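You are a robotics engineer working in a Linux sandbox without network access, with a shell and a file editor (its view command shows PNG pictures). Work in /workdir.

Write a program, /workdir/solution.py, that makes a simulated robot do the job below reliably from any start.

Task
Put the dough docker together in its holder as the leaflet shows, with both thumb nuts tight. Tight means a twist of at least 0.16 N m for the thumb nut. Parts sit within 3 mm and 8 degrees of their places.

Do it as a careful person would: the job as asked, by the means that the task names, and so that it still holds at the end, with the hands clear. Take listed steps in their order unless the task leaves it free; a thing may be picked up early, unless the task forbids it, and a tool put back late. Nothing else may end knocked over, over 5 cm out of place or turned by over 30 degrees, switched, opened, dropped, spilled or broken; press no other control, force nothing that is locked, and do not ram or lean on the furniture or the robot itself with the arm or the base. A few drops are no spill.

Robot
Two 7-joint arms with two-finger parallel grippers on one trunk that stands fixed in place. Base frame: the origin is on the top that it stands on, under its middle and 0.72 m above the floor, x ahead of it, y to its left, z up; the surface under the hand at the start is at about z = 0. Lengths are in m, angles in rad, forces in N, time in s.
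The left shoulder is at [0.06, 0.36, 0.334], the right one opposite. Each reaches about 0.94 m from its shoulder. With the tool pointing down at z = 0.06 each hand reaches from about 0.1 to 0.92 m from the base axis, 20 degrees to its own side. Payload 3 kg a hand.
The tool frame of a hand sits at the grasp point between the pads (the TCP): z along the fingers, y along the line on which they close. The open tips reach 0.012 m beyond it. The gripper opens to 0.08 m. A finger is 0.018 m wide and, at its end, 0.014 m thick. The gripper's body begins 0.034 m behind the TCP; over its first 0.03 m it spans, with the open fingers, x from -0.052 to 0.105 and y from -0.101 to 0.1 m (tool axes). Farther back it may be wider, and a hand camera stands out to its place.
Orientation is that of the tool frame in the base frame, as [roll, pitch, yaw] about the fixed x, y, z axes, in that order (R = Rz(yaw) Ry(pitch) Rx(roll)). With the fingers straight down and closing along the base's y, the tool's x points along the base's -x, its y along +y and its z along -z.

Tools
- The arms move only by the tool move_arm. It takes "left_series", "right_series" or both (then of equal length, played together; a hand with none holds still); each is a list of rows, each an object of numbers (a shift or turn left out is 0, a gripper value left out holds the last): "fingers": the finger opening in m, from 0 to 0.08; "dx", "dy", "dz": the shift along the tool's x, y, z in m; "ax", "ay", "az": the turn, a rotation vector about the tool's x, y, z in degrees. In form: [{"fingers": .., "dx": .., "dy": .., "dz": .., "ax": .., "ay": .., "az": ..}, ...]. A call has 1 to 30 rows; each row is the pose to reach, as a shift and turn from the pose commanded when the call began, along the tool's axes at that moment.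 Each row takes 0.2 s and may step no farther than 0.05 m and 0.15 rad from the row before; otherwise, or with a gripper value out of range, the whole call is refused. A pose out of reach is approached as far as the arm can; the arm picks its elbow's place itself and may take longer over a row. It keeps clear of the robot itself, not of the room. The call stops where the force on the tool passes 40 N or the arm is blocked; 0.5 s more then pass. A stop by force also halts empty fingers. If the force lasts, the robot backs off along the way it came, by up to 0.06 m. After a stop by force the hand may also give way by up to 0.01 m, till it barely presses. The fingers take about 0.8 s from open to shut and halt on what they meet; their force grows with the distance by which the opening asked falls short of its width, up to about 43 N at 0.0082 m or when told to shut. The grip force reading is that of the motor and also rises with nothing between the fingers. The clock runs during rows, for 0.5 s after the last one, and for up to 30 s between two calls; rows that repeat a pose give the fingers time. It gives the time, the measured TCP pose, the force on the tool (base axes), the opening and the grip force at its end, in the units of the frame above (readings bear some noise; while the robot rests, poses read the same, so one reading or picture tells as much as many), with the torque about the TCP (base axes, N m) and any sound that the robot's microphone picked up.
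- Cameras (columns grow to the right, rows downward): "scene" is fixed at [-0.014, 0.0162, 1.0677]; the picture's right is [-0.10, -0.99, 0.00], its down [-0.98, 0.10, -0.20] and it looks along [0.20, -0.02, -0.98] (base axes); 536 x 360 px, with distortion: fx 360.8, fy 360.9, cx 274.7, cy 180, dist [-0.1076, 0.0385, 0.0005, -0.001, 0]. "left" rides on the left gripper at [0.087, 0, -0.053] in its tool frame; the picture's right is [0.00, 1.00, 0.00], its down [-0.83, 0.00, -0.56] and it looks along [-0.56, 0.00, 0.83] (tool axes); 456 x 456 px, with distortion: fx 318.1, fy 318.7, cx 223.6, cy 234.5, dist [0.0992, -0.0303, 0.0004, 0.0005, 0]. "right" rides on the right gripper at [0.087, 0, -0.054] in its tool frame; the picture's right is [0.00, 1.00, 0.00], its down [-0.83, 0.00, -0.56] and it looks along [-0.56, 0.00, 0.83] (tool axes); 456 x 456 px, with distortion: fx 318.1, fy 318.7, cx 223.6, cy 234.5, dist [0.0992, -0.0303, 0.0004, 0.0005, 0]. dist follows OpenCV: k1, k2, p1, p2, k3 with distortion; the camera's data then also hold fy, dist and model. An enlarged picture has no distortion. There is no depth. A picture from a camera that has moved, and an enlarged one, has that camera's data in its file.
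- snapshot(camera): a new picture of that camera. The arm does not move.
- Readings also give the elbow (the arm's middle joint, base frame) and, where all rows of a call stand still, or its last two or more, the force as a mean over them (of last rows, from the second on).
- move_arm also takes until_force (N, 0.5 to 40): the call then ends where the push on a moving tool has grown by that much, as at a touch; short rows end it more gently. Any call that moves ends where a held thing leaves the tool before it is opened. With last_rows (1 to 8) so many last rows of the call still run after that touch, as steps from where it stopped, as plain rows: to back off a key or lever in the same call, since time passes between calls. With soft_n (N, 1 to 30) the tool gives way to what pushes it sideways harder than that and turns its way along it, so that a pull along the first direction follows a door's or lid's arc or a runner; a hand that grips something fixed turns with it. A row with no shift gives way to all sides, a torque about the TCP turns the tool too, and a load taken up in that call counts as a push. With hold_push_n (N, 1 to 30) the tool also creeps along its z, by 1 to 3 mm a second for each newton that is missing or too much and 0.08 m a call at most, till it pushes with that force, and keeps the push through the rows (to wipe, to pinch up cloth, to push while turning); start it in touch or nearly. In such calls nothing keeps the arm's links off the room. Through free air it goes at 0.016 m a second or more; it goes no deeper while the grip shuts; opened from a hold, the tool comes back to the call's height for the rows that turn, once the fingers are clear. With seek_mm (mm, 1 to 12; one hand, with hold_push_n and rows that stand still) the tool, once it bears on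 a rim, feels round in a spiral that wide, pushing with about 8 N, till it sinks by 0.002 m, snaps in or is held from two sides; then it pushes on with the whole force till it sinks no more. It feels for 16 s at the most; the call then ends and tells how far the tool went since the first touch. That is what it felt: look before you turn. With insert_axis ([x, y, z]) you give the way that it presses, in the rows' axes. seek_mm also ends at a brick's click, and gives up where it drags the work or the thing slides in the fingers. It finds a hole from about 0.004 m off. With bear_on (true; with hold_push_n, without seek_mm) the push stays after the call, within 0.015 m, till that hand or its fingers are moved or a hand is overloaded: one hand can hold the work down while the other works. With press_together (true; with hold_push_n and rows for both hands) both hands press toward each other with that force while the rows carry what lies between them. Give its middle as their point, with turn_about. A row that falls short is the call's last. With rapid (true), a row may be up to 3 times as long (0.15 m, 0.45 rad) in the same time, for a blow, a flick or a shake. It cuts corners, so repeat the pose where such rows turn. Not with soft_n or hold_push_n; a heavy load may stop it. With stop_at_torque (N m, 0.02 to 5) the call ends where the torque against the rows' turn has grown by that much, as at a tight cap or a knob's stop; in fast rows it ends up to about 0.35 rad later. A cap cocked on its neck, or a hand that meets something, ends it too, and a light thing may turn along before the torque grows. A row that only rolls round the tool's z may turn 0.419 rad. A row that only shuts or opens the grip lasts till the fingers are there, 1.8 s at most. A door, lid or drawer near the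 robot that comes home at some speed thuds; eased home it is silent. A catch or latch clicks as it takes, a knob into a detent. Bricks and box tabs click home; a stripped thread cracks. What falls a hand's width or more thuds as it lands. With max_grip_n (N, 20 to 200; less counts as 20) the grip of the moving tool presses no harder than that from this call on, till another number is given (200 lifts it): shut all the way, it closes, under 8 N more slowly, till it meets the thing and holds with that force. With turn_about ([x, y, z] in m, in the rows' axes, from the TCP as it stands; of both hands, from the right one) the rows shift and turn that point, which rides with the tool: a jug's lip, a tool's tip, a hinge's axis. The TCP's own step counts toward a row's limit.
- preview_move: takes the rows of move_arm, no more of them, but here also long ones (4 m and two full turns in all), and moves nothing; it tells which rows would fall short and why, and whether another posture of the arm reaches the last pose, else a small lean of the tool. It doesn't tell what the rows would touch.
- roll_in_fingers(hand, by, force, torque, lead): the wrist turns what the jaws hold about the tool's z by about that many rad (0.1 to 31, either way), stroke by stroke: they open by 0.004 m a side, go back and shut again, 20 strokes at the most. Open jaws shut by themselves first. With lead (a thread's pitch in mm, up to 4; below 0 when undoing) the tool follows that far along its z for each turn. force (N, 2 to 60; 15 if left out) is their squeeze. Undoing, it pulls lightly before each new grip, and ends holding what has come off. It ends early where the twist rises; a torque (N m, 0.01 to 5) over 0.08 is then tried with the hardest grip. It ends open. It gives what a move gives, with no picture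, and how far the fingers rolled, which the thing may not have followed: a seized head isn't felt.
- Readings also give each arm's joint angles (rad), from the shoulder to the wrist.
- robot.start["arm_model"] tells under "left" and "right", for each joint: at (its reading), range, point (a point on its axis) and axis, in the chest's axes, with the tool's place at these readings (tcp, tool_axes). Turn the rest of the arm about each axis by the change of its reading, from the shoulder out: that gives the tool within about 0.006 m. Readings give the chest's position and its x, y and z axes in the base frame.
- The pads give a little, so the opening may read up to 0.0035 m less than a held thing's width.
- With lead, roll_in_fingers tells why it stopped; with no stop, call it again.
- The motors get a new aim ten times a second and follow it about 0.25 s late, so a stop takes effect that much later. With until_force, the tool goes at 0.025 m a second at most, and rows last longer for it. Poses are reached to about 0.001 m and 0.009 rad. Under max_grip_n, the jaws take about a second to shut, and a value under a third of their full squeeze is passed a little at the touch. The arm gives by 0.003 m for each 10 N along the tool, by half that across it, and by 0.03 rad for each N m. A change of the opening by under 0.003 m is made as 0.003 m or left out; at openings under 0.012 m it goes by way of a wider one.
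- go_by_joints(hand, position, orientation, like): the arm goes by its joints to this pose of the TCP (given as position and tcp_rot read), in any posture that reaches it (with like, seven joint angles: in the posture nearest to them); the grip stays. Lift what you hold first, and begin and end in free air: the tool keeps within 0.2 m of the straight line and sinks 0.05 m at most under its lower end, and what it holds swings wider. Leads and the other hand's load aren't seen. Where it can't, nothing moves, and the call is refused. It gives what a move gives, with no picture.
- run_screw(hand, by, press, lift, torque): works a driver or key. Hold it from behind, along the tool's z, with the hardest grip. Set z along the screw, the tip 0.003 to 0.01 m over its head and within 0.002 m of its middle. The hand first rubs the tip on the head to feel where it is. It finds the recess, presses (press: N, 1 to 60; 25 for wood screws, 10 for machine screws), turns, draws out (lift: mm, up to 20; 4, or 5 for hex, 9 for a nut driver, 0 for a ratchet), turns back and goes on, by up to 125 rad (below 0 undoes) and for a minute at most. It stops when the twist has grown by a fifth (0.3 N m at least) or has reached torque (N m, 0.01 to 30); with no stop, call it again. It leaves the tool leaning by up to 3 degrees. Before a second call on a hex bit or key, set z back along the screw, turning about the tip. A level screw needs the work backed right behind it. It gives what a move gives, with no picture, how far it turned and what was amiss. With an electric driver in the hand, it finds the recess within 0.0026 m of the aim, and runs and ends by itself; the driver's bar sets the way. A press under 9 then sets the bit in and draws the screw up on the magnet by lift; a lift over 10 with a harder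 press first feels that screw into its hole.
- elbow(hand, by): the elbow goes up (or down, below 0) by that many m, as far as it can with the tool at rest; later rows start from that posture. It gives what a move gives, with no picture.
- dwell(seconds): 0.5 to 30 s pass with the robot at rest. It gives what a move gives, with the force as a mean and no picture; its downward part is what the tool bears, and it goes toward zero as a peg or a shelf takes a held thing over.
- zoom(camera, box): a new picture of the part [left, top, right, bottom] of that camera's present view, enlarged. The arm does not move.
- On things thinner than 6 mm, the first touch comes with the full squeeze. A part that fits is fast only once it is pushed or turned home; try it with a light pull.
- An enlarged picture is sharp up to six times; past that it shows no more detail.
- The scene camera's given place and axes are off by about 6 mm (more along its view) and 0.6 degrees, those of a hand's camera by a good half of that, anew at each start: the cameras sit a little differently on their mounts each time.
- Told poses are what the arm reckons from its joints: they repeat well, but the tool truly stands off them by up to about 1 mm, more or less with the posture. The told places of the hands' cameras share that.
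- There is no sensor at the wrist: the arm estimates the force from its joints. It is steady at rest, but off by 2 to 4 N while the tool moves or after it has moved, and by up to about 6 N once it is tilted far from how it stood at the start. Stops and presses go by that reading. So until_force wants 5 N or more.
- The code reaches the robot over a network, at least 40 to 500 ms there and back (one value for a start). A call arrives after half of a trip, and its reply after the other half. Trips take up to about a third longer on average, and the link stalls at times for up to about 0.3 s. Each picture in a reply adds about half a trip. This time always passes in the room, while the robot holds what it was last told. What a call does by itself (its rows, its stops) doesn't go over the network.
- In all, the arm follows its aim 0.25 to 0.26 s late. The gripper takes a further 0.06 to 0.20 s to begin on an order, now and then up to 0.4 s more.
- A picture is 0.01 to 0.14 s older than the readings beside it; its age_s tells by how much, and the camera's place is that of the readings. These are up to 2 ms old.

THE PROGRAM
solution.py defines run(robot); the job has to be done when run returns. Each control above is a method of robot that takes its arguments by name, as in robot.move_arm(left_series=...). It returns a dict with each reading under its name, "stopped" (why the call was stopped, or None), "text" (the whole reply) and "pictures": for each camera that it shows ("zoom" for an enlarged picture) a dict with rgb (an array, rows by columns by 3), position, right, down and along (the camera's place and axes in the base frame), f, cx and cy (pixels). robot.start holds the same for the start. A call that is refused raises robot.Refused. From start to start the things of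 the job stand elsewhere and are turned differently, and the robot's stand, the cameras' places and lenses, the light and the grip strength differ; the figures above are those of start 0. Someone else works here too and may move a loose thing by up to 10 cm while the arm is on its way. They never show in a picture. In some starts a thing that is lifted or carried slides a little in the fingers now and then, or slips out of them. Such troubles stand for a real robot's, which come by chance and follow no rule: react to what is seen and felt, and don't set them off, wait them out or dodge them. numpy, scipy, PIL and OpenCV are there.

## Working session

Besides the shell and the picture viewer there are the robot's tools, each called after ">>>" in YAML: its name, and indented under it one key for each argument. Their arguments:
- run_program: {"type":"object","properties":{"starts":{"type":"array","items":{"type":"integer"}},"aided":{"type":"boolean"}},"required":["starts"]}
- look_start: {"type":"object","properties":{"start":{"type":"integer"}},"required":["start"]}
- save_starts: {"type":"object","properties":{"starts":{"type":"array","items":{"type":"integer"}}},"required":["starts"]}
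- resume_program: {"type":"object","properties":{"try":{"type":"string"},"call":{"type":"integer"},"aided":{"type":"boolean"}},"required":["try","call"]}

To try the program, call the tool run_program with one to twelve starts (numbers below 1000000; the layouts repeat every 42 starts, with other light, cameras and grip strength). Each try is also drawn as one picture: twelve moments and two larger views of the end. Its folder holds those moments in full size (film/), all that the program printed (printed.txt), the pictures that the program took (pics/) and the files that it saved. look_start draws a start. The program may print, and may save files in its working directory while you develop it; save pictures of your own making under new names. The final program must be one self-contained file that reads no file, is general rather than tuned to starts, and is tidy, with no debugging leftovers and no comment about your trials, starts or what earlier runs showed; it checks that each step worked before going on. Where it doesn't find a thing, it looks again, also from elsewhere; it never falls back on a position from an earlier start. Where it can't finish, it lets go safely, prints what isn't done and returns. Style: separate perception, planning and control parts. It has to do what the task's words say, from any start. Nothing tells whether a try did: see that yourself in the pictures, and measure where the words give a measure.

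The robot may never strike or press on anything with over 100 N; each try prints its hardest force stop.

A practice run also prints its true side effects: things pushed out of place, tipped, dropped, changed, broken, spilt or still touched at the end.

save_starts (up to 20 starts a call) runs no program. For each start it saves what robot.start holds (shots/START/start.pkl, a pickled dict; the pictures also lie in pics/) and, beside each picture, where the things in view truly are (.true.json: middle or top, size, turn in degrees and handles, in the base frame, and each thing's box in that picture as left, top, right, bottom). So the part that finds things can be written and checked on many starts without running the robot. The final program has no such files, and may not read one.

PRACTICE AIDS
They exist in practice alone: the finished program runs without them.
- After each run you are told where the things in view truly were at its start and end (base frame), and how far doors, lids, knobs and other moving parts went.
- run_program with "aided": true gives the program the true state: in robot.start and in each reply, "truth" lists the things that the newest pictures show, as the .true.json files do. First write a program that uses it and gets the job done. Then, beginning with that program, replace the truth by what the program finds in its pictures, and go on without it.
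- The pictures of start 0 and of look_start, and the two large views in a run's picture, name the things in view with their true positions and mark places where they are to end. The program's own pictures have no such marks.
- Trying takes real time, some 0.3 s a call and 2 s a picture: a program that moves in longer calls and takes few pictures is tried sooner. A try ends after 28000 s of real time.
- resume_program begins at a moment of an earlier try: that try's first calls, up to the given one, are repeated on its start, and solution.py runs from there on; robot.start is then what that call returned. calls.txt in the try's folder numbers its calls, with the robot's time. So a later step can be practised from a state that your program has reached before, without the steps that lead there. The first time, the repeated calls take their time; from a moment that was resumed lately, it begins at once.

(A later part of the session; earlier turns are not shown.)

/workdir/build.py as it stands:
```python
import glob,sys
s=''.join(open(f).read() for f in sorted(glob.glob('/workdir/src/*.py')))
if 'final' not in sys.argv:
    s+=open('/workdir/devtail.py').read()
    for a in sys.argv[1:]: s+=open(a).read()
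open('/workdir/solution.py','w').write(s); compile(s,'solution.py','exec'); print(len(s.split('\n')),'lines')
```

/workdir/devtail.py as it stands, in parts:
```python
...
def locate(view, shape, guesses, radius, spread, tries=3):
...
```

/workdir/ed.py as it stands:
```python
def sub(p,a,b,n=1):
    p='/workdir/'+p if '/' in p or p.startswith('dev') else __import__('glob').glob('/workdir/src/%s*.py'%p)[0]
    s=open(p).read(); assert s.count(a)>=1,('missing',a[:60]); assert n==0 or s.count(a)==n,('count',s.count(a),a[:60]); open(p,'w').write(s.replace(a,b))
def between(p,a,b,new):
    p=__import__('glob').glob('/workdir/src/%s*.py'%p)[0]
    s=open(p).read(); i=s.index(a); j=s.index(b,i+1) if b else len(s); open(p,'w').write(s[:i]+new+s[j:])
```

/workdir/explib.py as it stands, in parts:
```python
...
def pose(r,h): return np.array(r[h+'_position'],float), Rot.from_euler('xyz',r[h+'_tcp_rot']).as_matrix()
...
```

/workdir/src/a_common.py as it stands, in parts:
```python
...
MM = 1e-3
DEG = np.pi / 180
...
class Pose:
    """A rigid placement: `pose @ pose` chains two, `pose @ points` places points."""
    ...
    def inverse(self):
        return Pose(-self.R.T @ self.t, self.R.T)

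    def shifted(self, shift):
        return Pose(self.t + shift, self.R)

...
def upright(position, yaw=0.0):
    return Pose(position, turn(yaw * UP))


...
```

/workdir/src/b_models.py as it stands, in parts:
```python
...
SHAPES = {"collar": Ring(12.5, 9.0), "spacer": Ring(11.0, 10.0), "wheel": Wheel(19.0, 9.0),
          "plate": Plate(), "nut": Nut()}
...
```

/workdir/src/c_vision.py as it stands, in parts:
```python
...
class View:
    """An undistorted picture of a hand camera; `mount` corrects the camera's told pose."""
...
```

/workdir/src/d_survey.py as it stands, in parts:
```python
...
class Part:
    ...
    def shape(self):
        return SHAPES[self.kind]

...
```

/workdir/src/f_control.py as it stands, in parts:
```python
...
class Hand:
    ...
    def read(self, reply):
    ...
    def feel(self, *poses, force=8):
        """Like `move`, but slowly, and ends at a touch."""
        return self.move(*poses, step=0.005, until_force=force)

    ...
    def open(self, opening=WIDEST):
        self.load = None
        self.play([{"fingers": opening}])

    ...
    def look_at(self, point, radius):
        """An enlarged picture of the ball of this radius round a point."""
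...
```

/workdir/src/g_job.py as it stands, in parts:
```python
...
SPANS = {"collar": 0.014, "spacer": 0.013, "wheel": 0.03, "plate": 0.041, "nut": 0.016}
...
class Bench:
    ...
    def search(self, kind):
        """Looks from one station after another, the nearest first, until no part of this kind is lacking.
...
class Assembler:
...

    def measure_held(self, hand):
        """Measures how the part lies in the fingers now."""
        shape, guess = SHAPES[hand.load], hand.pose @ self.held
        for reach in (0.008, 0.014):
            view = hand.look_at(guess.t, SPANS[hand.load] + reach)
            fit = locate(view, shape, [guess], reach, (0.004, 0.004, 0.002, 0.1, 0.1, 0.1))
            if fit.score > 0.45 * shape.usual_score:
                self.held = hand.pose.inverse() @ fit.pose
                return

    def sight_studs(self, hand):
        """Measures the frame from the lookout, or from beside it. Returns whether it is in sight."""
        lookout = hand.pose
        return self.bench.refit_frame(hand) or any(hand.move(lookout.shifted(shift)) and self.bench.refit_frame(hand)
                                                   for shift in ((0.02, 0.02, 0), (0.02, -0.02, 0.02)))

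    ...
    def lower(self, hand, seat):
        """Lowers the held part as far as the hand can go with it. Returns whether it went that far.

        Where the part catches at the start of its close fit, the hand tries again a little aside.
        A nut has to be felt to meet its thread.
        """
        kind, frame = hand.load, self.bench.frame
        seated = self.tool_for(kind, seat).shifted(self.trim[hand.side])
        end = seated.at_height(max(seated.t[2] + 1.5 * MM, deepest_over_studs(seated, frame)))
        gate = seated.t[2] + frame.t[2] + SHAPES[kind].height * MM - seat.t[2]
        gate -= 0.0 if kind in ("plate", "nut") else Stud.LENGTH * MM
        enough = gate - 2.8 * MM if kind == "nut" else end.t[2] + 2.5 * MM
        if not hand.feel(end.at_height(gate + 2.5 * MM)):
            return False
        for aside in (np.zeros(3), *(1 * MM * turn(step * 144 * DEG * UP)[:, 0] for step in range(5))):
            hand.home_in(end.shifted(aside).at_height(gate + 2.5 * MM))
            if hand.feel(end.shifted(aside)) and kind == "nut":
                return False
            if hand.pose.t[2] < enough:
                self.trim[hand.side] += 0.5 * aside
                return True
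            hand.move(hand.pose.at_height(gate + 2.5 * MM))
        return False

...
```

```bash
cd /workdir; cat src/f_control.py; sed -n 258,356p src/g_job.py
```

```text
# ======================================================================================
# Control: one arm with its gripper and camera
# ======================================================================================

class GaveUp(Exception):
    """A step could not be done; the text says what is the matter."""


class Slipped(Exception):
    """What a hand carried is no longer between its fingers."""


class Hand:
    SOFT_GRIP, NUT_GRIP = 20, 34
    GENTLE_STEP = 0.012
    PARKING_YAW = 120 * DEG

    def __init__(self, robot, side, room):
        self.robot, self.side, self.room = robot, side, room
        self.model = ArmModel(robot.start, side)
        self.lens = robot.start["pictures"][side]
        self.mount, self.tip_height = Pose(), TIP_HEIGHT
        self.load = None
        self.read(robot.start)
        self.camera = self.pose.inverse() @ View(self.lens, Pose()).told
        aside = upright(self.model.points[0] * (1, 1, 0), self.PARKING_YAW * (1 if side == "left" else -1))
        self.parking = aside @ Pose((0.48, 0, 0.48), pointing_down(0))
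        self.parked_balls = self.model.whole(self.model.solve([self.parking])[0][0])

    def read(self, reply):
        def reading(name):
            return np.array(reply[f"{self.side}_{name}"], float)

        self.pose = Pose(reading("position"), Rotation.from_euler("xyz", reading("tcp_rot")).as_matrix())
        self.angles, self.width = reading("joint angles"), float(reading("grip_width"))
        self.moment = float(reading("moment")[2])
        self.stopped = reply.get("stopped")
        if self.load and not self.holds(self.load):
            kind, self.load = self.load, None
            raise Slipped(f"the {kind} slipped out of the {self.side} hand")

    def is_at(self, pose, near=3 * MM, aligned=2 * DEG):
        return (np.linalg.norm(pose.t - self.pose.t) < near
                and np.linalg.norm(turn_vector(pose.R @ self.pose.R.T)) < aligned)

    def play(self, rows, **options):
        rows = [{key: float(value) for key, value in row.items()} for row in rows]
        self.read(self.robot.move_arm(**{f"{self.side}_series": rows}, **options))

    def move(self, *poses, opening=None, step=0.045, **options):
        """Goes through the poses along straight lines. Returns whether it came to the last."""
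        way = []
        for here, there in zip((self.pose, *poses), poses):
            swing = turn_vector(there.R @ here.R.T)
            count = int(max(np.linalg.norm(there.t - here.t) / step, np.linalg.norm(swing) / 0.14)) + 1
            way += [here.turned(share * swing).shifted(share * (there.t - here.t))
                    for share in np.arange(1, count + 1) / count]
        fingers = {} if opening is None else {"fingers": opening}
        for first in range(0, len(way), 30):
            rows = [self.pose.inverse() @ pose for pose in way[first:first + 30]]
            self.play([dict(zip(("dx", "dy", "dz", "ax", "ay", "az"), np.r_[row.t, turn_vector(row.R) / DEG]),
                            **fingers)
                       for row in rows], **options)
            if self.stopped or not self.is_at(way[first:first + 30][-1], 4 * MM):
                return False
        return True

    def feel(self, *poses, force=8):
        """Like `move`, but slowly, and ends at a touch."""
        return self.move(*poses, step=0.005, until_force=force)

    def home_in(self, pose):
        """Takes up what the arm's friction leaves of a move."""
        for _ in range(3):
            if apart(pose.t, self.pose.t) > 0.4 * MM:
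                self.move(pose)

    def rise(self, height, opening=None):
        """Draws back to at least this height."""
        if self.pose.t[2] < height - 5 * MM:
            bend = np.clip(BEND_HEIGHT, self.pose.t[2], height)
            self.move(backed_off(self.pose, bend), backed_off(self.pose, height), opening=opening)

    def sink(self, pose, opening=None):
        """Comes down to a pose from above it, gently. Returns whether it is there."""
        heights = (self.pose.t[2] - 0.02, max(BEND_HEIGHT, pose.t[2]))
        return self.move(*(backed_off(pose, height) for height in heights), pose, opening=opening,
                         step=self.GENTLE_STEP)

    def swing(self, pose, like, halvings=2):
        """Goes to a pose by the joints, in stages if need be. Returns whether nothing stopped it."""
        try:
            self.read(self.robot.go_by_joints(hand=self.side, position=pose.t.tolist(), like=like.tolist(),
                                              orientation=Rotation.from_matrix(pose.R).as_euler("xyz").tolist()))
            return not self.stopped
        except self.robot.Refused:
            if not halvings:
                return self.move(pose)
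        posture = (self.angles + like) / 2
        t, R = (found[0] for found in self.model.forward(posture[None])[:2])
        midway = Pose(t, R).at_height(max(t[2], TRAVEL_HEIGHT))
        return self.swing(midway, posture, halvings - 1) and self.swing(pose, like, halvings - 1)

    def travel(self, pose, like=None):
        """Goes high over the top to a pose. Returns whether it is there."""
        self.rise(TRAVEL_HEIGHT)
        if self.pose.t[2] < TRAVEL_HEIGHT - 0.04:
            away = (self.pose.t - self.model.points[0]) * (1, 1, 0)
            if not self.move(self.pose.shifted(0.04 * away / np.linalg.norm(away)).at_height(TRAVEL_HEIGHT),
                             step=self.GENTLE_STEP):
                return False
        arc, like = plan_arc(self.model, pose, self.model.solve([pose])[0][0] if like is None else like)
        if not self.is_at(pose, 0.03, 20 * DEG):
            self.move(*plan_arc(self.model, self.pose, self.angles)[0][1:])
            for goal, posture in (*plan_legs(self.model, self.angles, like), (arc[-1], like)):
                start, stop, posture = plan_swing(self.model, self.room, self.pose, self.angles, goal, posture)
                if not self.is_at(start):
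                    self.move(start, step=0.03)
                if not self.swing(stop, posture):
                    return False
            self.move(*arc[-2::-1])
        if not self.is_at(pose, 0.01):
            self.move(pose, step=0.02)
        return self.is_at(pose, 0.01, 5 * DEG)

    def park(self):
        if not (self.is_at(self.parking, 0.03, 10 * DEG) or any(self.travel(self.parking) for _ in range(3))):
            raise GaveUp(f"the {self.side} arm cannot get out of the way")

    def grip(self, force=SOFT_GRIP):
        self.play([{"fingers": 0.0}], max_grip_n=force)

    def open(self, opening=WIDEST):
        self.load = None
        self.play([{"fingers": opening}])

    def holds(self, kind):
        return -6 * MM < self.width - WIDTHS[kind] < 3 * MM

    def room_to_roll(self):
        """How far the wrist can roll back and forth, forth being clockwise as seen from above."""
        _, R, _, axes = self.model.forward(self.angles[None])
        return np.sort((self.model.limits[:, 6] + (0.35, -0.35) - self.angles[6]) * np.sign(axes[0, 6] @ R[0, :, 2]))

    def roll(self, angle, step=0.4, lead=0.0, press=0.0):
        """Rolls about the fingers' axis and follows a thread of this lead."""
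        count = int(abs(angle) / step) + 1
        self.play([{"az": share / DEG, "dz": press + lead * share / (2 * np.pi)}
                   for share in angle * np.arange(1, count + 1) / count])

    def roll_until_twist(self, rise, step=0.33):
        """Rolls on in short steps until the twist has risen by this much, or the wrist has no more room.

        Returns the angle that it rolled, and how often the pads were forced apart as they slipped over a rib.
        """
        moments, widths = [self.moment], [self.width]
        while self.room_to_roll()[1] > step and moments[-1] < min(moments[-4:]) + rise:
            self.roll(step, step=0.17, lead=THREAD_LEAD)
            moments.append(self.moment)
            widths.append(self.width)
        return step * (len(moments) - 1), int(np.sum(np.diff(widths[1:]) > 0.25 * MM))

    def let_go_twist(self, opening):
        """Opens, and tells the twist that the fingers bore: the arm's bias cancels in the difference."""
        held = self.moment
        self.open(opening)
        return held - self.moment

    def zoom(self, box):
        reply = self.robot.zoom(camera=self.side, box=[int(edge) for edge in box])
        return View(reply["pictures"]["zoom"], self.mount)

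    def look_wide(self):
        return self.zoom((0, 0, *self.lens["rgb"].shape[1::-1]))

    def look_at(self, point, radius):
        """An enlarged picture of the ball of this radius round a point."""
        size = self.lens["rgb"].shape[0]
        local = (self.pose @ self.camera @ self.mount).inverse() @ point
        flat = local[:2] / local[2]
        pixel = (self.lens["cx"], self.lens["cy"]) + self.lens["f"] * flat * (1 + self.lens["dist"][0] * flat @ flat)
        half = int(np.clip(self.lens["f"] * radius / local[2] * np.sqrt(1 + flat @ flat), size / 12, size / 2))
        middle = np.clip(np.round(pixel), half, size - half)
        return self.zoom((*(middle - half), *(middle + half)))

    def aimed_at(self, point, distance, yaw, tilt):
        """The tool pose that has a point in the middle of the picture, at this distance."""
        R = pointing_down(yaw, tilt)
        return Pose(point - R @ (self.camera @ (distance * UP)), R)
        return min(parts, key=lambda part: (part.score < SURE, part.snags - 3.5 * part.astray,
                                            apart(part.middle, bench.frame.t)))

    def best_way(self, part):
        """A reach at which to take a part, or one with a shift by which to move it out first; None if there is neither.

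        A wheel's pins give a poor hold to a hand that leans far.
        """
        bench, rooms, flat_wheel = self.bench, self.bench.rooms(part), part.kind == "wheel" and not part.astray
        grasps = sorted(plan_grasps(part, bench.models, rooms, self.failed, bench.strain),
                        key=lambda grasp: (flat_wheel and not is_upright(grasp.pose),
                                           grasp.cost + 0.1 * (grasp.side != bench.active)))
        grasp, way = grasps[0] if grasps else None, None
        at_holder = within(bench.frame.inverse() @ part.middle, HOLDER, 0.025)
        if part.astray and at_holder and (grasp is None or part.snags > 1):
            way = plan_rake(part, off_holder(part, bench.frame), bench.models, rooms, self.failed)
        elif part.score > SURE and (grasp is None or (flat_wheel and not is_upright(grasp.pose))):
            way = plan_slide(part, bench.models, rooms, self.failed, -1 * MM if part.slides < 3 else 1 * MM)
        elif part.score > SURE and flat_wheel and grasp.cost - bench.strain[grasp.side] > 2:
            way = plan_slide(part, bench.models, rooms, self.failed, 5 * MM)
            way = way if way and way[0].cost < grasp.cost - bench.strain[grasp.side] - 1 else None
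        return way or (grasp, None)

    def fetch(self, kind):
        """Returns the hand that holds a part of this kind, and the part's pose in the tool's frame."""
        bench = self.bench
        for _ in range(24):
            part = self.choose(kind)
            planned, (reach, shift) = part.pose, self.best_way(part)
            if reach is None:
                self.pass_over(part)
            elif self.hover(reach) and not bench.glance(bench.hands[reach.side]):
                hand = bench.hands[reach.side]
                if shift is not None:
                    self.slide(part, planned, reach, shift)
                elif self.close_on(part, planned, reach):
                    bench.parts.remove(part)
                    hand.load, held = kind, hand.pose.inverse() @ part.pose
                    held = held.shifted((0, -middle_of(part.shape, held)[1], 0))
                    if not part.astray:
                        return hand, held
                    self.put_down(hand, held)
                hand.rise(TRAVEL_HEIGHT)
                hand.open()
                bench.glance(hand)
        raise GaveUp(f"no {kind} could be picked up")

    def pass_over(self, part):
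        """Lets others of its kind go before a part that cannot be reached; in the end, failed ways get a new chance."""
        part.snags += 1
        if part.score < SURE or part.snags > 5:
            self.forget(part)
        elif part.snags > 3:
            self.failed.clear()

    def forget(self, part):
        self.bench.parts.remove(part)
        self.searched.discard(part.kind)

    def hover(self, reach):
        """Goes above a reach with open fingers. Returns whether the arm came there."""
        hand = self.bench.use(reach.side)
        hand.rise(TRAVEL_HEIGHT, WIDEST)
        if hand.width < WIDEST - 5 * MM:
            hand.open()
        there = hand.travel(backed_off(reach.pose, TRAVEL_HEIGHT), reach.angles)
        if not there:
            self.failed.append(reach)
        return there

    def measure(self, hand, part):
        """Measures a part from close by, and which way up it lies. Returns whether it is there."""
        view, shape = hand.look_at(part.middle, SPANS[part.kind] + 0.008), part.shape
        guesses = [part.pose.turned(yaw * DEG * UP) for yaw in ((-5, 0, 5) if shape.period else (0,))]
        guesses += [] if shape.reversible else [turned_over(shape, part.pose)]
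        give = 0.1 if part.astray else 0.01
        fit = locate(view, shape, guesses, 0.008, (0.01, 0.01, 0.001, give, give, 0.1))
        moved = middle_of(shape, fit.pose) - part.middle
        least = 0.45 if part.astray else 0.35 if np.linalg.norm(moved) < 3 * MM else 0.55
        there = fit.score > least * shape.usual_score and abs(moved[2]) < (5 if part.astray else 3) * MM
        if there:
            part.pose = fit.pose
        return there

    def close_on(self, part, planned, grasp):
        """Grips a part with a grasp made for it at the pose `planned`. Returns whether it is between the fingers."""
        hand = self.bench.hands[grasp.side]
        if not hand.sink(backed_off(follow(grasp.pose, part, planned), grasp.pose.t[2] + 0.03), grasp.opening):
            self.failed.append(grasp)
            return False
        if not self.measure(hand, part):
            self.forget(part)
            if any(np.linalg.norm(grasp.pose.t - other.pose.t) < 0.02 for other in self.failed):
                self.bench.examine(part.kind, part.middle)
            self.failed.append(grasp)
            return False
        if part.pose.R[:, 2] @ planned.R[:, 2] < 0.9:
            return False
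        pose = follow(grasp.pose, part, planned)
```

```bash
cd /workdir; grep -n "usual_score" src/b_models.py; cat > t28.py <<'E'
import glob,pickle,numpy as np,time
src=''.join(open(f).read() for f in sorted(glob.glob('/workdir/src/[a-c]*.py'))); exec(src)
for run,kind,ns,held in (('038_start58','plate',(488,489,492,519,521,553,555),(0,0,0.0034)),('037_start48','nut',(996,),(0,0,0.001))):
  for n in ns:
    D=pickle.load(open('/workdir/runs/%s/v/%04d.pkl'%(run,n),'rb')); view=View(D['pic'],Pose(*D['mount'])); tool=Pose(*D['tool'])
    H=Pose(held,np.diag([1.,-1,-1])); shape=SHAPES[kind]; t=time.time()
    guess=tool@H; out=[]
    for s in range(-6,10,3):
        f=locate(view,shape,[guess.shifted(s*MM*tool.R[:,2])],0.014,(0.004,0.004,0.002,0.1,0.1,0.1),tries=2)
        h=tool.inverse()@f.pose
        out.append('%.2f(%.1f %.1f %.1f)'%(f.score,*(h.t*1e3)))
    print(n,' '.join(out),'%.1fs'%(time.time()-t))
E
python3 t28.py; cat devtail.py | head -80
```

```text
40:    usual_score = 0.9
94:    usual_score = 0.76
488 0.09(15.5 0.7 -2.0) -0.00(12.2 0.5 0.4) 0.32(8.6 -0.7 4.3) 0.83(-0.1 -0.0 9.7) 0.83(-0.2 -0.1 9.8) 0.83(-0.4 -0.1 9.9) 0.3s
489 0.06(15.4 0.5 -2.0) 0.11(10.0 -0.1 1.0) 0.35(9.5 -0.8 3.5) 0.83(-0.1 -0.0 9.7) 0.83(-0.3 -0.0 9.8) 0.83(-0.4 -0.0 10.0) 0.3s
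492 0.16(15.5 0.8 -1.9) 0.17(10.3 0.1 1.1) 0.34(7.8 -0.2 5.5) 0.79(0.3 0.1 9.5) 0.79(0.1 0.1 9.7) 0.80(-0.1 0.1 9.9) 0.3s
519 -0.02(14.6 0.7 -2.5) 0.11(9.4 0.6 0.9) 0.42(7.7 -0.7 3.5) 0.84(-0.2 0.3 9.1) 0.84(-0.3 0.3 9.2) 0.84(-0.5 0.2 9.3) 0.3s
521 0.13(16.0 0.6 -2.3) 0.06(10.5 0.1 1.4) 0.33(8.3 0.8 4.6) 0.78(0.1 -0.0 9.6) 0.78(-0.1 -0.0 9.7) 0.78(-0.2 0.0 9.8) 0.3s
553 0.12(15.5 0.3 -3.7) 0.63(-0.4 0.1 4.4) 0.67(-0.5 0.1 4.4) 0.61(-0.7 0.0 5.4) 0.61(-2.2 0.6 9.1) 0.40(-10.7 0.0 12.9) 0.4s
555 0.13(14.8 0.8 -3.0) 0.48(1.2 -0.3 3.3) 0.52(-0.1 -0.4 4.2) 0.48(-0.4 0.0 5.8) 0.45(-0.9 0.8 9.1) 0.84(-0.4 0.1 6.6) 0.4s
996 0.22(15.9 -0.8 -4.3) 0.30(11.8 0.2 -1.5) 0.59(3.4 -0.2 4.1) 0.82(-0.4 -0.3 6.8) 0.83(-0.5 -0.3 6.9) 0.81(-0.6 -0.3 6.9) 0.2s


# ---------------- development logging (not part of the final program) ----------------
import pickle as _pk, time as _tm, os as _os, traceback as _tb
_LOG = open("dev.log", "w"); _N = [0]; _T = [0.0]; _TRUTH = [None]
def dlog(*a):
    _LOG.write("%6.1f " % _T[0] + " ".join(str(x) for x in a) + "\n"); _LOG.flush()
def _p(pose): return "%s y%.1f l%.1f" % (np.round(pose.t * 1e3, 1).tolist(), pose.yaw / DEG, pose.lean / DEG)
def _tp(pose): return "%s h%.1f t%.1f" % (np.round(pose.t * 1e3, 1).tolist(), heading(pose) / DEG, tilt_of(pose) / DEG)
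class _Spy:
    def __init__(s, robot): s._r = robot; s.start = robot.start; s.Refused = robot.Refused; s.calls = 0
    def __getattr__(s, name):
        f = getattr(s._r, name)
        def call(**kw):
            s.calls += 1
            try: r = f(**kw)
            except s.Refused as e:
                dlog("#%d" % s.calls, name, "REFUSED", str(e)[:200]); raise
            _T[0] = r.get("time_s", _T[0]); _TRUTH[0] = r.get("truth", _TRUTH[0])
            if name not in ("zoom", "snapshot"):
                h = kw.get("hand") or ("left" if "left_series" in kw else "right")
                P = Pose(r[h + "_position"], Rotation.from_euler("xyz", r[h + "_tcp_rot"]).as_matrix())
                extra = [l for l in r["text"].split("\n") if l and not l.startswith(("left", "right", "chest", "time"))]
                dlog("#%d" % s.calls, name[:4], h[0], _tp(P), "w%.1f" % (1e3 * r[h + "_grip_width"]), "F", r[h + "_wrist_force"], "Mz", r[h + "_moment"][2],
                     "q", np.round(r[h + "_joint angles"], 2).tolist(), {k: v for k, v in kw.items() if k in ("until_force", "stop_at_torque")} or "", r.get("stopped") or "", " ".join(extra)[:160])
            return r
        return call
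_zoom0 = Hand.zoom
def _zoom(self, box):
    reply = self.robot.zoom(camera=self.side, box=[int(e) for e in box]); pic = reply["pictures"]["zoom"]
    v = View(pic, self.mount); v.n = self.robot.calls
    _os.makedirs("v", exist_ok=True)
    _pk.dump(dict(pic=dict(pic), mount=(self.mount.t, self.mount.R), tool=(self.pose.t, self.pose.R), truth=reply.get("truth")), open("v/%04d.pkl" % v.n, "wb"))
    return v
Hand.zoom = _zoom
_locate0 = locate
def locate(view, shape, guesses, radius, spread, tries=3):
    fit = _locate0(view, shape, guesses, radius, spread, tries)
    name = [k for k, v in SHAPES.items() if v is shape] or [type(shape).__name__]
    g = guesses[len(guesses) // 2]
    if view.size[0] < 300 or spread[:3] == (0.002, 0.002, 0.001): return fit
    dlog("#%d" % view.n, "fit", name[0], "%.2f" % fit.score, _p(fit.pose), "d", np.round((fit.pose.t - g.t) * 1e3, 1).tolist())
    if fit.score > getattr(view, "best", -2):
        view.best = fit.score
        im = np.ascontiguousarray((np.clip(view.image ** 2 - 0.01, 0, 1) * 255).astype(np.uint8)[:, :, ::-1])
        for p in outline(view, shape, fit.pose)[1]:
            cv2.circle(im, tuple(np.round(np.clip(p, -999, 999) * 16).astype(int).tolist()), 12, (0, 255, 0), -1, cv2.LINE_AA, 4)
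        cv2.imwrite("v/%04d.jpg" % view.n, im)
    return fit
def _trace(cls, name, show=lambda *a: ""):
    f = getattr(cls, name)
    def g(self, *a, **k):
        dlog(">>", name, [x for x in a if isinstance(x, (str, int, float))])
        r = f(self, *a, **k)
        dlog("<<", name, show(self, r, *a))
        return r
    setattr(cls, name, g)
def _dump(s):
    _pk.dump(dict(frame=(s.frame.t, s.frame.R), columns=s.columns.data, parts=[(p.kind, p.pose.t, p.pose.R, p.score) for p in s.parts]), open("bench.pkl", "wb")); return ""
_trace(Bench, "survey", lambda s, r: _dump(s) + "\n" + "\n".join("   %s %.2f %s" % (p.kind, p.score, _p(p.pose)) for p in s.parts))
_trace(Bench, "calibrate_camera", lambda s, r, h: "" if r is None else "%s %s %s frame %s" % (h.side, np.round(h.mount.t * 1e3, 2), np.round(turn_vector(h.mount.R) / DEG, 2), _p(s.frame)))
_trace(Bench, "search")
_stray0 = stray_in
def stray_in(views, kind, spot):
    p = _stray0(views, kind, spot)
    near = [t for t in (_TRUTH[0] or []) if "centre" in t and np.linalg.norm(np.array(t["centre"]) - p.middle) < 0.035]
    dlog("STRAY", kind, [v.n for v in views], "spot", np.round(spot, 3).tolist(), "-> %.2f" % p.score, np.round(p.middle, 3).tolist(), "lean %.0f" % (p.pose.lean / DEG), "truth", [(t["name"][-6:], t["centre"], t.get("tilt")) for t in near])
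    ims = []
    for v in views:
        im = np.ascontiguousarray((np.clip(v.image ** 2 - 0.01, 0, 1) * 255).astype(np.uint8)[:, :, ::-1])
        for q in outline(v, p.shape, p.pose)[1]: cv2.circle(im, tuple(np.round(np.clip(q, -999, 999) * 16).astype(int).tolist()), 12, (0, 255, 0), -1, cv2.LINE_AA, 4)
        ims.append(im)
    cv2.imwrite("v/s%04d.jpg" % views[0].n, np.hstack(ims))
    return p
_trace(Fetcher, "best_way", lambda s, r, p: "%s%s %s -> %s %s" % (p.kind, " ASTRAY" * bool(p.astray), _p(p.pose), r[0] and "%s %s o%.0f w%.0f cost %.2f" % (r[0].side, _tp(r[0].pose), r[0].opening * 1e3, r[0].width * 1e3, r[0].cost), r[1]))
_trace(Fetcher, "slide"); _trace(Fetcher, "put_down"); _trace(Bench, "recover_frame")
_trace(Assembler, "lower", lambda s, r, h, *a: "%s trim %s" % (r, np.round(s.trim[h.side] * 1e3, 1))); _trace(Assembler, "stagger"); _trace(Assembler, "put_on"); _trace(Assembler, "tighten", lambda s, r, h, n, seat: "%.2f seat %.1f" % (r, seat.t[2] * 1e3))
_trace(Assembler, "measure_held", lambda s, r, *a: "%s %s" % (np.round(s.held.t * 1e3, 1), np.round(s.held.R[:, 2], 3)))
_twist0 = Hand.let_go_twist
def _twist(self, o):
```

```bash
cd /workdir; sed -i 's/for s in range(-6,10,3):/for s in np.arange(-3,9.1,1.5):/; s/tries=2)/tries=3)/' t28.py; python3 t28.py; grep -h -A0 "measure_held\|fit " runs/038_start58/dev.log | sed -n '1,5p'; grep -n "#55[0-9]" runs/038_start58/dev.log | cut -c1-200
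```

```text
488 -0.00(12.2 0.5 0.4) 0.27(10.9 -0.3 2.3) 0.32(8.6 -0.7 4.3) 0.46(4.2 0.1 7.8) 0.83(-0.1 -0.0 9.7) 0.83(-0.2 -0.1 9.7) 0.83(-0.2 -0.1 9.8) 0.83(-0.3 -0.1 9.9) 0.83(-0.4 -0.1 9.9) 0.5s
489 0.11(10.0 -0.1 1.0) 0.12(8.4 -0.0 2.5) 0.35(9.5 -0.8 3.5) 0.50(4.9 0.9 6.3) 0.83(-0.1 -0.0 9.7) 0.83(-0.2 -0.0 9.7) 0.83(-0.3 -0.0 9.8) 0.83(-0.4 -0.0 9.9) 0.83(-0.4 -0.0 10.0) 0.4s
492 0.17(10.3 0.1 1.1) 0.15(9.5 0.0 2.0) 0.34(7.8 -0.2 5.5) 0.54(2.5 0.0 8.9) 0.79(0.3 0.1 9.5) 0.79(0.2 0.1 9.6) 0.79(0.1 0.1 9.7) 0.79(0.0 0.1 9.8) 0.80(-0.1 0.1 9.9) 0.4s
519 0.11(9.4 0.6 0.9) 0.29(10.0 0.0 2.3) 0.42(7.7 -0.7 3.5) 0.84(-0.1 0.3 8.9) 0.84(-0.2 0.3 9.1) 0.84(-0.3 0.3 9.1) 0.84(-0.3 0.3 9.2) 0.84(-0.4 0.2 9.2) 0.84(-0.5 0.2 9.3) 0.5s
521 0.06(10.5 0.1 1.4) 0.05(10.9 -0.1 1.1) 0.33(8.3 0.8 4.6) 0.38(5.5 -0.1 6.4) 0.78(0.1 -0.0 9.6) 0.78(-0.0 -0.0 9.6) 0.78(-0.1 -0.0 9.7) 0.78(-0.1 -0.0 9.7) 0.78(-0.2 0.0 9.8) 0.4s
553 0.63(-0.4 0.1 4.4) 0.63(-0.5 0.0 4.5) 0.67(-0.5 0.1 4.4) 0.66(-0.6 0.1 4.5) 0.61(-0.7 0.0 5.4) 0.60(-0.8 -0.0 5.7) 0.61(-2.2 0.6 9.1) 0.55(-5.7 0.5 10.0) 0.88(-0.5 -0.0 6.7) 0.5s
555 0.48(1.2 -0.3 3.3) 0.52(-0.1 -0.4 4.2) 0.52(-0.1 -0.4 4.2) 0.52(-0.2 -0.5 4.8) 0.48(-0.4 0.0 5.8) 0.83(-0.3 0.0 6.4) 0.45(-2.3 -0.0 7.2) 0.84(-0.3 0.1 6.5) 0.84(-0.4 0.1 6.6) 0.6s
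996 0.30(11.8 0.2 -1.5) 0.25(10.1 0.2 -0.3) 0.59(3.4 -0.2 4.1) 0.81(-0.3 -0.3 6.7) 0.82(-0.4 -0.3 6.8) 0.82(-0.4 -0.3 6.8) 0.83(-0.5 -0.3 6.9) 0.81(-0.5 -0.3 6.9) 0.81(-0.6 -0.3 6.9) 0.2s
  60.2 #50 fit Frame 0.77 [229.9, -78.8, 163.5] y-0.1 l1.0 d [1.9, 1.2, -0.5]
  60.2 #50 fit Frame 0.78 [230.0, -78.8, 163.7] y-0.1 l1.3 d [0.0, -0.0, 0.3]
--
  62.6 #52 fit Frame 0.66 [231.0, -78.2, 164.4] y-0.2 l1.5 d [1.1, 0.6, 0.6]
--
775: 953.2 #550 move l [262.2, -80.2, 193.3] h-0.7 t-3.7 w25.2 F [0.4, 0.9, -0.9] Mz -0.12 q [1.07, 0.02, 0.08, 2.46, -0.1, 0.64, 1.22]   
776: 954.5 #551 move l [262.1, -79.5, 279.5] h-0.7 t-3.7 w25.2 F [0.3, 0.7, -0.3] Mz -0.26 q [1.06, -0.14, 0.09, 2.38, -0.06, 0.87, 1.18]   
777: 954.5 #552 fit Frame 0.79 [230.1, -80.6, 163.5] y0.6 l1.1 d [-0.2, -0.2, 0.1]
779: 954.5 #553 fit plate 0.42 [258.2, -79.6, 274.7] y-179.6 l1.6 d [3.2, 0.8, -0.5]
781: 957.8 #554 move l [259.5, -80.9, 192.0] h-0.7 t-3.1 w25.2 F [1.2, 0.8, -0.3] Mz -0.28 q [1.05, 0.03, 0.11, 2.44, -0.1, 0.67, 1.22]   
783: 957.8 #555 fit plate 0.54 [258.2, -80.7, 185.9] y179.7 l0.3 d [2.7, 0.3, -1.3]
785: 959.1 #556 move l [257.7, -81.2, 184.4] h0.3 t-3.1 w25.2 F [1.0, 1.1, -0.6] Mz -0.17 q [1.05, 0.04, 0.11, 2.44, -0.11, 0.66, 1.25]   
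787: 960.1 #557 move l [257.9, -80.1, 181.0] h0.3 t-3.1 w25.2 F [0.5, 1.4, -0.3] Mz -0.2 q [1.05, 0.05, 0.11, 2.45, -0.11, 0.65, 1.25] {'until_force': 8}  
788: 961.0 #558 move l [256.6, -81.2, 181.1] h0.4 t-3.1 w25.2 F [0.3, 1.4, -0.6] Mz -0.2 q [1.05, 0.05, 0.11, 2.45, -0.1, 0.64, 1.25]   
789: 961.9 #559 move l [257.9, -79.9, 181.0] h0.4 t-3.1 w25.2 F [0.0, 1.7, -0.4] Mz -0.16 q [1.05, 0.05, 0.11, 2.45, -0.1, 0.64, 1.25]   
```

```bash
cd /workdir; cat > t29.py <<'E'
import glob,pickle,numpy as np,time,re
src=''.join(open(f).read() for f in sorted(glob.glob('/workdir/src/[a-c]*.py'))); exec(src)
SP=(0.004,0.004,0.002,0.1,0.1,0.1); tot=0; low=0
for d in sorted(glob.glob('/workdir/runs/03[78]_start*')):
    L=open(d+'/dev.log').read().split('\n')
    for i,l in enumerate(L):
        if '>> measure_held' in l:
            m=re.search(r'#(\d+) fit (\w+) ([-\d.]+) \[(.*?)\] y([-\d.]+)',L[i+1])
            if not m: continue
            n,kind,score=int(m[1]),m[2],float(m[3]); tot+=1; shape=SHAPES[kind]
            if score>=0.8*shape.usual_score: continue
            low+=1
            D=pickle.load(open(d+'/v/%04d.pkl'%n,'rb')); view=View(D['pic'],Pose(*D['mount'])); tool=Pose(*D['tool'])
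            guess=upright(np.array(eval(m[4]))*MM,float(m[5])*DEG)
            fs=[locate(view,shape,[guess.shifted(s*MM*tool.R[:,2])],0.014,SP) for s in np.arange(-4.5,10,1.5)]
            f=max(fs,key=lambda f:f.score)
            print(d[-7:],n,kind,'%.2f -> %.2f'%(score,f.score),np.round((f.pose.t-guess.t)*1e3,1))
print(tot,low)
E
time python3 t29.py
```

```text
start48 996 nut 0.42 -> 0.84 [ 7.   0.  -4.9]
start50 590 nut 0.72 -> 0.72 [ 0. -0. -0.]
start53 445 nut 0.70 -> 0.71 [ 0.   0.  -0.1]
start53 587 nut 0.65 -> 0.66 [-0.  -0.   0.1]
start53 589 nut 0.69 -> 0.71 [0. 0. 0.]
start58 488 plate 0.32 -> 0.83 [ 9.   0.7 -5.5]
start58 491 plate 0.19 -> 0.79 [ 8.4  0.9 -5.1]
start58 519 plate 0.45 -> 0.84 [ 7.5  0.9 -5.4]
start58 521 plate 0.42 -> 0.78 [ 7.8  0.8 -5.6]
start58 553 plate 0.42 -> 0.88 [ 4.8  0.  -1.8]
start58 555 plate 0.54 -> 0.84 [ 2.  -0.1 -0.4]
start59 462 plate 0.64 -> 0.64 [ 0.1 -0.  -0.1]
start60 423 plate 0.70 -> 0.70 [ 0.  0. -0.]
start63 510 nut 0.69 -> 0.70 [ 0.1  0.  -0.1]
start63 631 nut 0.72 -> 0.74 [ 0.1 -0.  -0.1]
start64 449 nut 0.70 -> 0.71 [-0.   0.   0.1]
662 16
real	0m7.009s
user	0m7.063s
sys	0m0.081s
```

```bash
cd /workdir; cat > /tmp/e.py <<'E'
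import sys; sys.path.insert(0,'/workdir')
from ed import *
between('g','    def measure_held(self, hand):','    def sight_studs','''    def measure_held(self, hand):
        """Measures how the part lies in the fingers now; where it fits poorly, it may have slid along them."""
        shape, guess = SHAPES[hand.load], hand.pose @ self.held
        for reach, slides, least in ((0.008, (0,), 0.8), (0.014, np.arange(-4.5, 10, 1.5), 0.45)):
            view = hand.look_at(guess.t, SPANS[hand.load] + reach)
            fit = max((locate(view, shape, [guess.shifted(slide * MM * hand.pose.R[:, 2])], reach,
                              (0.004, 0.004, 0.002, 0.1, 0.1, 0.1)) for slide in slides), key=lambda fit: fit.score)
            if fit.score > least * shape.usual_score:
                self.held = hand.pose.inverse() @ fit.pose
                return

''')
sub('g','''            if hand.feel(end.shifted(aside)) and kind == "nut":
                return False
''','''            hand.feel(end.shifted(aside))
            if kind == "nut" and hand.pose.t[2] < end.t[2] + 2 * MM:
                return False
''')
E
python3 /tmp/e.py; awk 'length>120' src/*.py
python3 - <<'E'
import glob,re,numpy as np
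# nut stop heights relative to what lower() aimed at
for d in sorted(glob.glob('/workdir/runs/038_start*')):
    L=open(d+'/dev.log').read().split('\n'); kind=None
    for i,l in enumerate(L):
        if '>> put_on' in l: kind=l.split('[')[1]
        if '<< lower' in l and 'nut' in kind:
            print(d[-7:],L[i-1][:95],'|',L[i-1][-60:],'|',l[7:30])
E
```

```text
start56 1763.4 #938 move r [330.8, -30.5, 178.8] h0.3 t-0.2 w24.9 F [-0.6, 1.6, 2.7] Mz 0.36 q [0.81, - | pose now lies on the row's line, as far along as the tool go | << lower True trim [0. 
start56 2032.1 #1117 move l [280.6, -29.2, 176.2] h0.0 t0.0 w24.9 F [1.2, -0.5, 0.0] Mz -0.26 q [1.01,  | ose now lies on the row's line, as far along as the tool got | << lower True trim [0. 
start57  875.3 #502 move l [330.6, -131.1, 175.2] h1.0 t-0.4 w25.2 F [-2.1, 0.0, 1.3] Mz 0.31 q [1.04,  | ose now lies on the row's line, as far along as the tool got | << lower True trim [-0.
start57 1057.5 #637 move l [279.1, -130.1, 176.0] h-0.4 t-0.1 w24.8 F [-1.6, -0.2, 0.7] Mz 0.24 q [1.09 | ose now lies on the row's line, as far along as the tool got | << lower True trim [-0.
start58 1008.0 #593 move l [284.5, -79.8, 178.1] h0.4 t13.2 w25.4 F [0.4, 0.0, -0.1] Mz -0.16 q [1.03,  | ose now lies on the row's line, as far along as the tool got | << lower True trim [-0.
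start58 1185.8 #699 move l [228.4, -79.3, 176.5] h-1.1 t-0.8 w25.4 F [1.9, 1.0, -0.1] Mz -0.19 q [1.09, | ose now lies on the row's line, as far along as the tool got | << lower True trim [-0.
start59  938.3 #494 move l [330.9, 70.0, 175.6] h0.5 t-0.1 w24.8 F [0.7, 1.4, 1.8] Mz 0.13 q [0.78, -0. | ose now lies on the row's line, as far along as the tool got | << lower True trim [0. 
start59 1201.3 #660 move l [279.7, 69.6, 174.9] h-0.4 t-0.2 w25.5 F [0.9, 1.6, 0.0] Mz -0.08 q [0.84, - | ose now lies on the row's line, as far along as the tool got | << lower True trim [0. 
start60  619.3 #447 move l [331.8, 68.3, 176.9] h0.6 t-0.1 w25.5 F [0.0, -0.6, 2.3] Mz 0.08 q [0.78, -0 | ose now lies on the row's line, as far along as the tool got | << lower True trim [0. 
start60  811.6 #611 move r [278.4, 71.2, 177.3] h-1.2 t0.1 w25.2 F [-0.2, -0.2, 2.6] Mz 0.22 q [1.0, 0. | pose now lies on the row's line, as far along as the tool go | << lower True trim [-0.
start61  876.0 #458 move r [331.5, 70.5, 175.1] h-0.5 t-0.1 w25.1 F [0.2, -0.2, 1.6] Mz 0.28 q [0.93, 0 | pose now lies on the row's line, as far along as the tool go | << lower True trim [0. 
start61 1105.2 #607 move l [280.0, 70.7, 175.6] h-1.1 t-0.1 w25.3 F [-1.1, 1.1, 2.1] Mz 0.13 q [0.83, - | ose now lies on the row's line, as far along as the tool got | << lower True trim [0. 
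start62  920.0 #487 move l [281.7, -80.9, 175.7] h-0.0 t-0.4 w25.2 F [-0.6, 0.2, 6.0] Mz 0.13 q [1.08,  | 8, 0.09, 0.02, 2.42, -0.01, 0.63, 1.11] {'until_force': 8}   | << lower False trim [0.
start62  931.2 #497 move l [282.1, -79.9, 175.7] h0.0 t-0.5 w25.2 F [-1.2, -0.1, 1.4] Mz 0.04 q [1.05,  | ose now lies on the row's line, as far along as the tool got | << lower True trim [0. 
start62 1146.5 #656 move l [229.8, -80.5, 176.3] h-0.8 t-0.1 w24.9 F [-0.7, -0.7, 1.9] Mz 0.05 q [1.06, | ose now lies on the row's line, as far along as the tool got | << lower True trim [0. 
start63  855.9 #526 move l [284.0, 19.9, 176.7] h1.0 t12.6 w24.8 F [1.9, -0.3, -5.6] Mz 0.11 q [0.97, - | ose now lies on the row's line, as far along as the tool got | << lower True trim [-0.
start63 1021.5 #636 move r [228.5, 21.2, 176.1] h-0.1 t0.0 w25.2 F [0.6, -0.1, 1.3] Mz 0.17 q [1.07, -0 | pose now lies on the row's line, as far along as the tool go | << lower True trim [-0.
start64  804.0 #457 move r [333.4, -29.6, 177.7] h-0.7 t13.4 w24.8 F [0.0, -1.9, 1.0] Mz 0.41 q [0.82,  | pose now lies on the row's line, as far along as the tool go | << lower True trim [0. 
start64 1077.0 #621 move r [280.4, -28.5, 175.8] h-0.5 t0.5 w25.5 F [1.7, -1.6, 1.1] Mz 0.26 q [0.89, - | pose now lies on the row's line, as far along as the tool go | << lower True trim [0. 
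start65  718.5 #458 move l [333.4, -29.8, 176.6] h-0.7 t0.2 w25.5 F [-1.0, -1.4, 2.0] Mz 0.1 q [0.87, 0 | ose now lies on the row's line, as far along as the tool got | << lower True trim [0. 
start65  899.9 #615 move l [280.6, -29.3, 175.8] h-0.8 t0.1 w25.1 F [-2.0, -0.5, 0.5] Mz 0.08 q [1.0, - | ose now lies on the row's line, as far along as the tool got | << lower True trim [0. 
```

```bash
cd /workdir; grep -n -A14 "^def deepest_over_studs" src/e_plan.py; grep -n -A6 "^def is_upright" src/e_plan.py; grep -n "height" src/b_models.py | head -20; grep -h "<< tighten" runs/038_start5*/dev.log | head
```

```text
574:def deepest_over_studs(tool, frame):
575-    """The lowest height of the tool at which the hand's body still clears the tips of both studs."""
576-    body = tool @ HAND_BODY
577-    tips = frame @ np.array([[0, 0, 0], [STUD_SPAN * MM, 0, 0]])
578-    over = np.linalg.norm(body[:, None, :2] - tips[:, :2], axis=2).min(axis=1) < 0.014
579-    return frame.t[2] + 0.006 - np.min(body[over, 2] - tool.t[2], initial=0.034)
294:def is_upright(tool):
295-    """Whether a hand leans little enough to lower a part over the studs."""
296-    return -5 * DEG < tilt_of(tool) < 20 * DEG and abs(tool.R[2, 1]) < 0.2
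297-
298-
299-def follow(tool, part, before):
300-    """A tool pose that was planned for a part at the pose `before`, moved along with the part.
72:    def __init__(self, radius, height, bore=5.5, mouth=1.0, bevel=0.5):
73:        self.radius, self.height, self.bore, self.mouth, self.bevel = radius, height, bore, mouth, bevel
76:        r, h, b = self.radius, self.height, self.bevel
85:        return in_tube(points, inner, outer, -self.height, 0)
99:                 circle(self.bore, self.mouth - self.height), circle(r - self.bevel, 0), circle(r, -self.bevel)]
100:        middle = np.array([0, 0, -self.height / 2])
110:        beside = np.hypot(radius * np.sin(off), points[..., 2] + self.height / 2)
117:    radius, height, bore, face, head, neck = 12.9, 16.0, 3.3, 12.0, 11.7, 7.8
124:            found += [circle(self.bore, -self.height), circle(self.neck, -self.height),
126:                      *flanks((0, 0, -self.head), (0, 0, -self.height), (self.neck, self.neck), eye, 0.4)]
130:        return in_tube(points, self.bore, np.where(points[..., 2] > -self.head, self.face, self.neck), -self.height, 0)
139:    radius, height, bore, half = 14.0, 9.0, 3.55, STUD_SPAN / 2
146:            for z in (0, -self.height):
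154:        return body & (np.hypot(x - self.half, y) > self.bore + 0.15) & (z < -0.15) & (z > 0.15 - self.height)
209:    nuts = [(SHAPES["nut"], (index * STUD_SPAN, 0, Nut.height - depth)) for index in nuts_on]
214:    return pose @ (-shape.height / 2 * MM * UP)
219:    return (shape.height / 2 * abs(pose.R[2, 2]) + shape.reach * np.sin(pose.lean)
225:    return Pose(middle + R[:, 2] * shape.height / 2 * MM, R)
1949.1 << tighten 0.25 seat 169.7
2177.3 << tighten 0.22 seat 169.8
1023.7 << tighten 0.22 seat 168.9
1216.2 << tighten 0.19 seat 169.0
1119.8 << tighten 0.25 seat 168.1
1339.5 << tighten 0.30 seat 169.5
1127.6 << tighten 0.20 seat 169.1
1356.2 << tighten 0.26 seat 169.1
```

```bash
cd /workdir; cp -r src src_bak_1145; python3 build.py final; awk 'length>120' solution.py; grep -n "#" solution.py | grep -v "# ====" ; grep -n -i "open(\|pickle\|truth\|trial\|start [0-9]\|debug" solution.py | grep -v "hand.open(\|self.open(\|def open"; python3 - <<'E'
import ast,re
s=open('/workdir/solution.py').read(); t=ast.parse(s)
names=set()
for n in ast.walk(t):
    if isinstance(n,(ast.FunctionDef,ast.ClassDef)): names.add(n.name)
for n in t.body:
    if isinstance(n,ast.Assign):
        for x in ast.walk(n.targets[0]):
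            if isinstance(x,ast.Name): names.add(x.id)
print([n for n in names if len(re.findall(r'\b'+n+r'\b',s))<2])
import importlib.util; sp=importlib.util.spec_from_file_location('s','/workdir/solution.py'); m=importlib.util.module_from_spec(sp); import sys; sys.modules['s']=m; sp.loader.exec_module(m); print('ok')
E
```

```text
2267 lines
98:# Perception: the shapes of the things
327:# Perception: pictures, and fitting a shape to one
544:# Perception: what lies and stands on the top
829:# Planning: the arms, the room they have, and the choice of a grasp
1408:# Control: one arm with its gripper and camera
1599:# The job
['__matmul__']
ok
```

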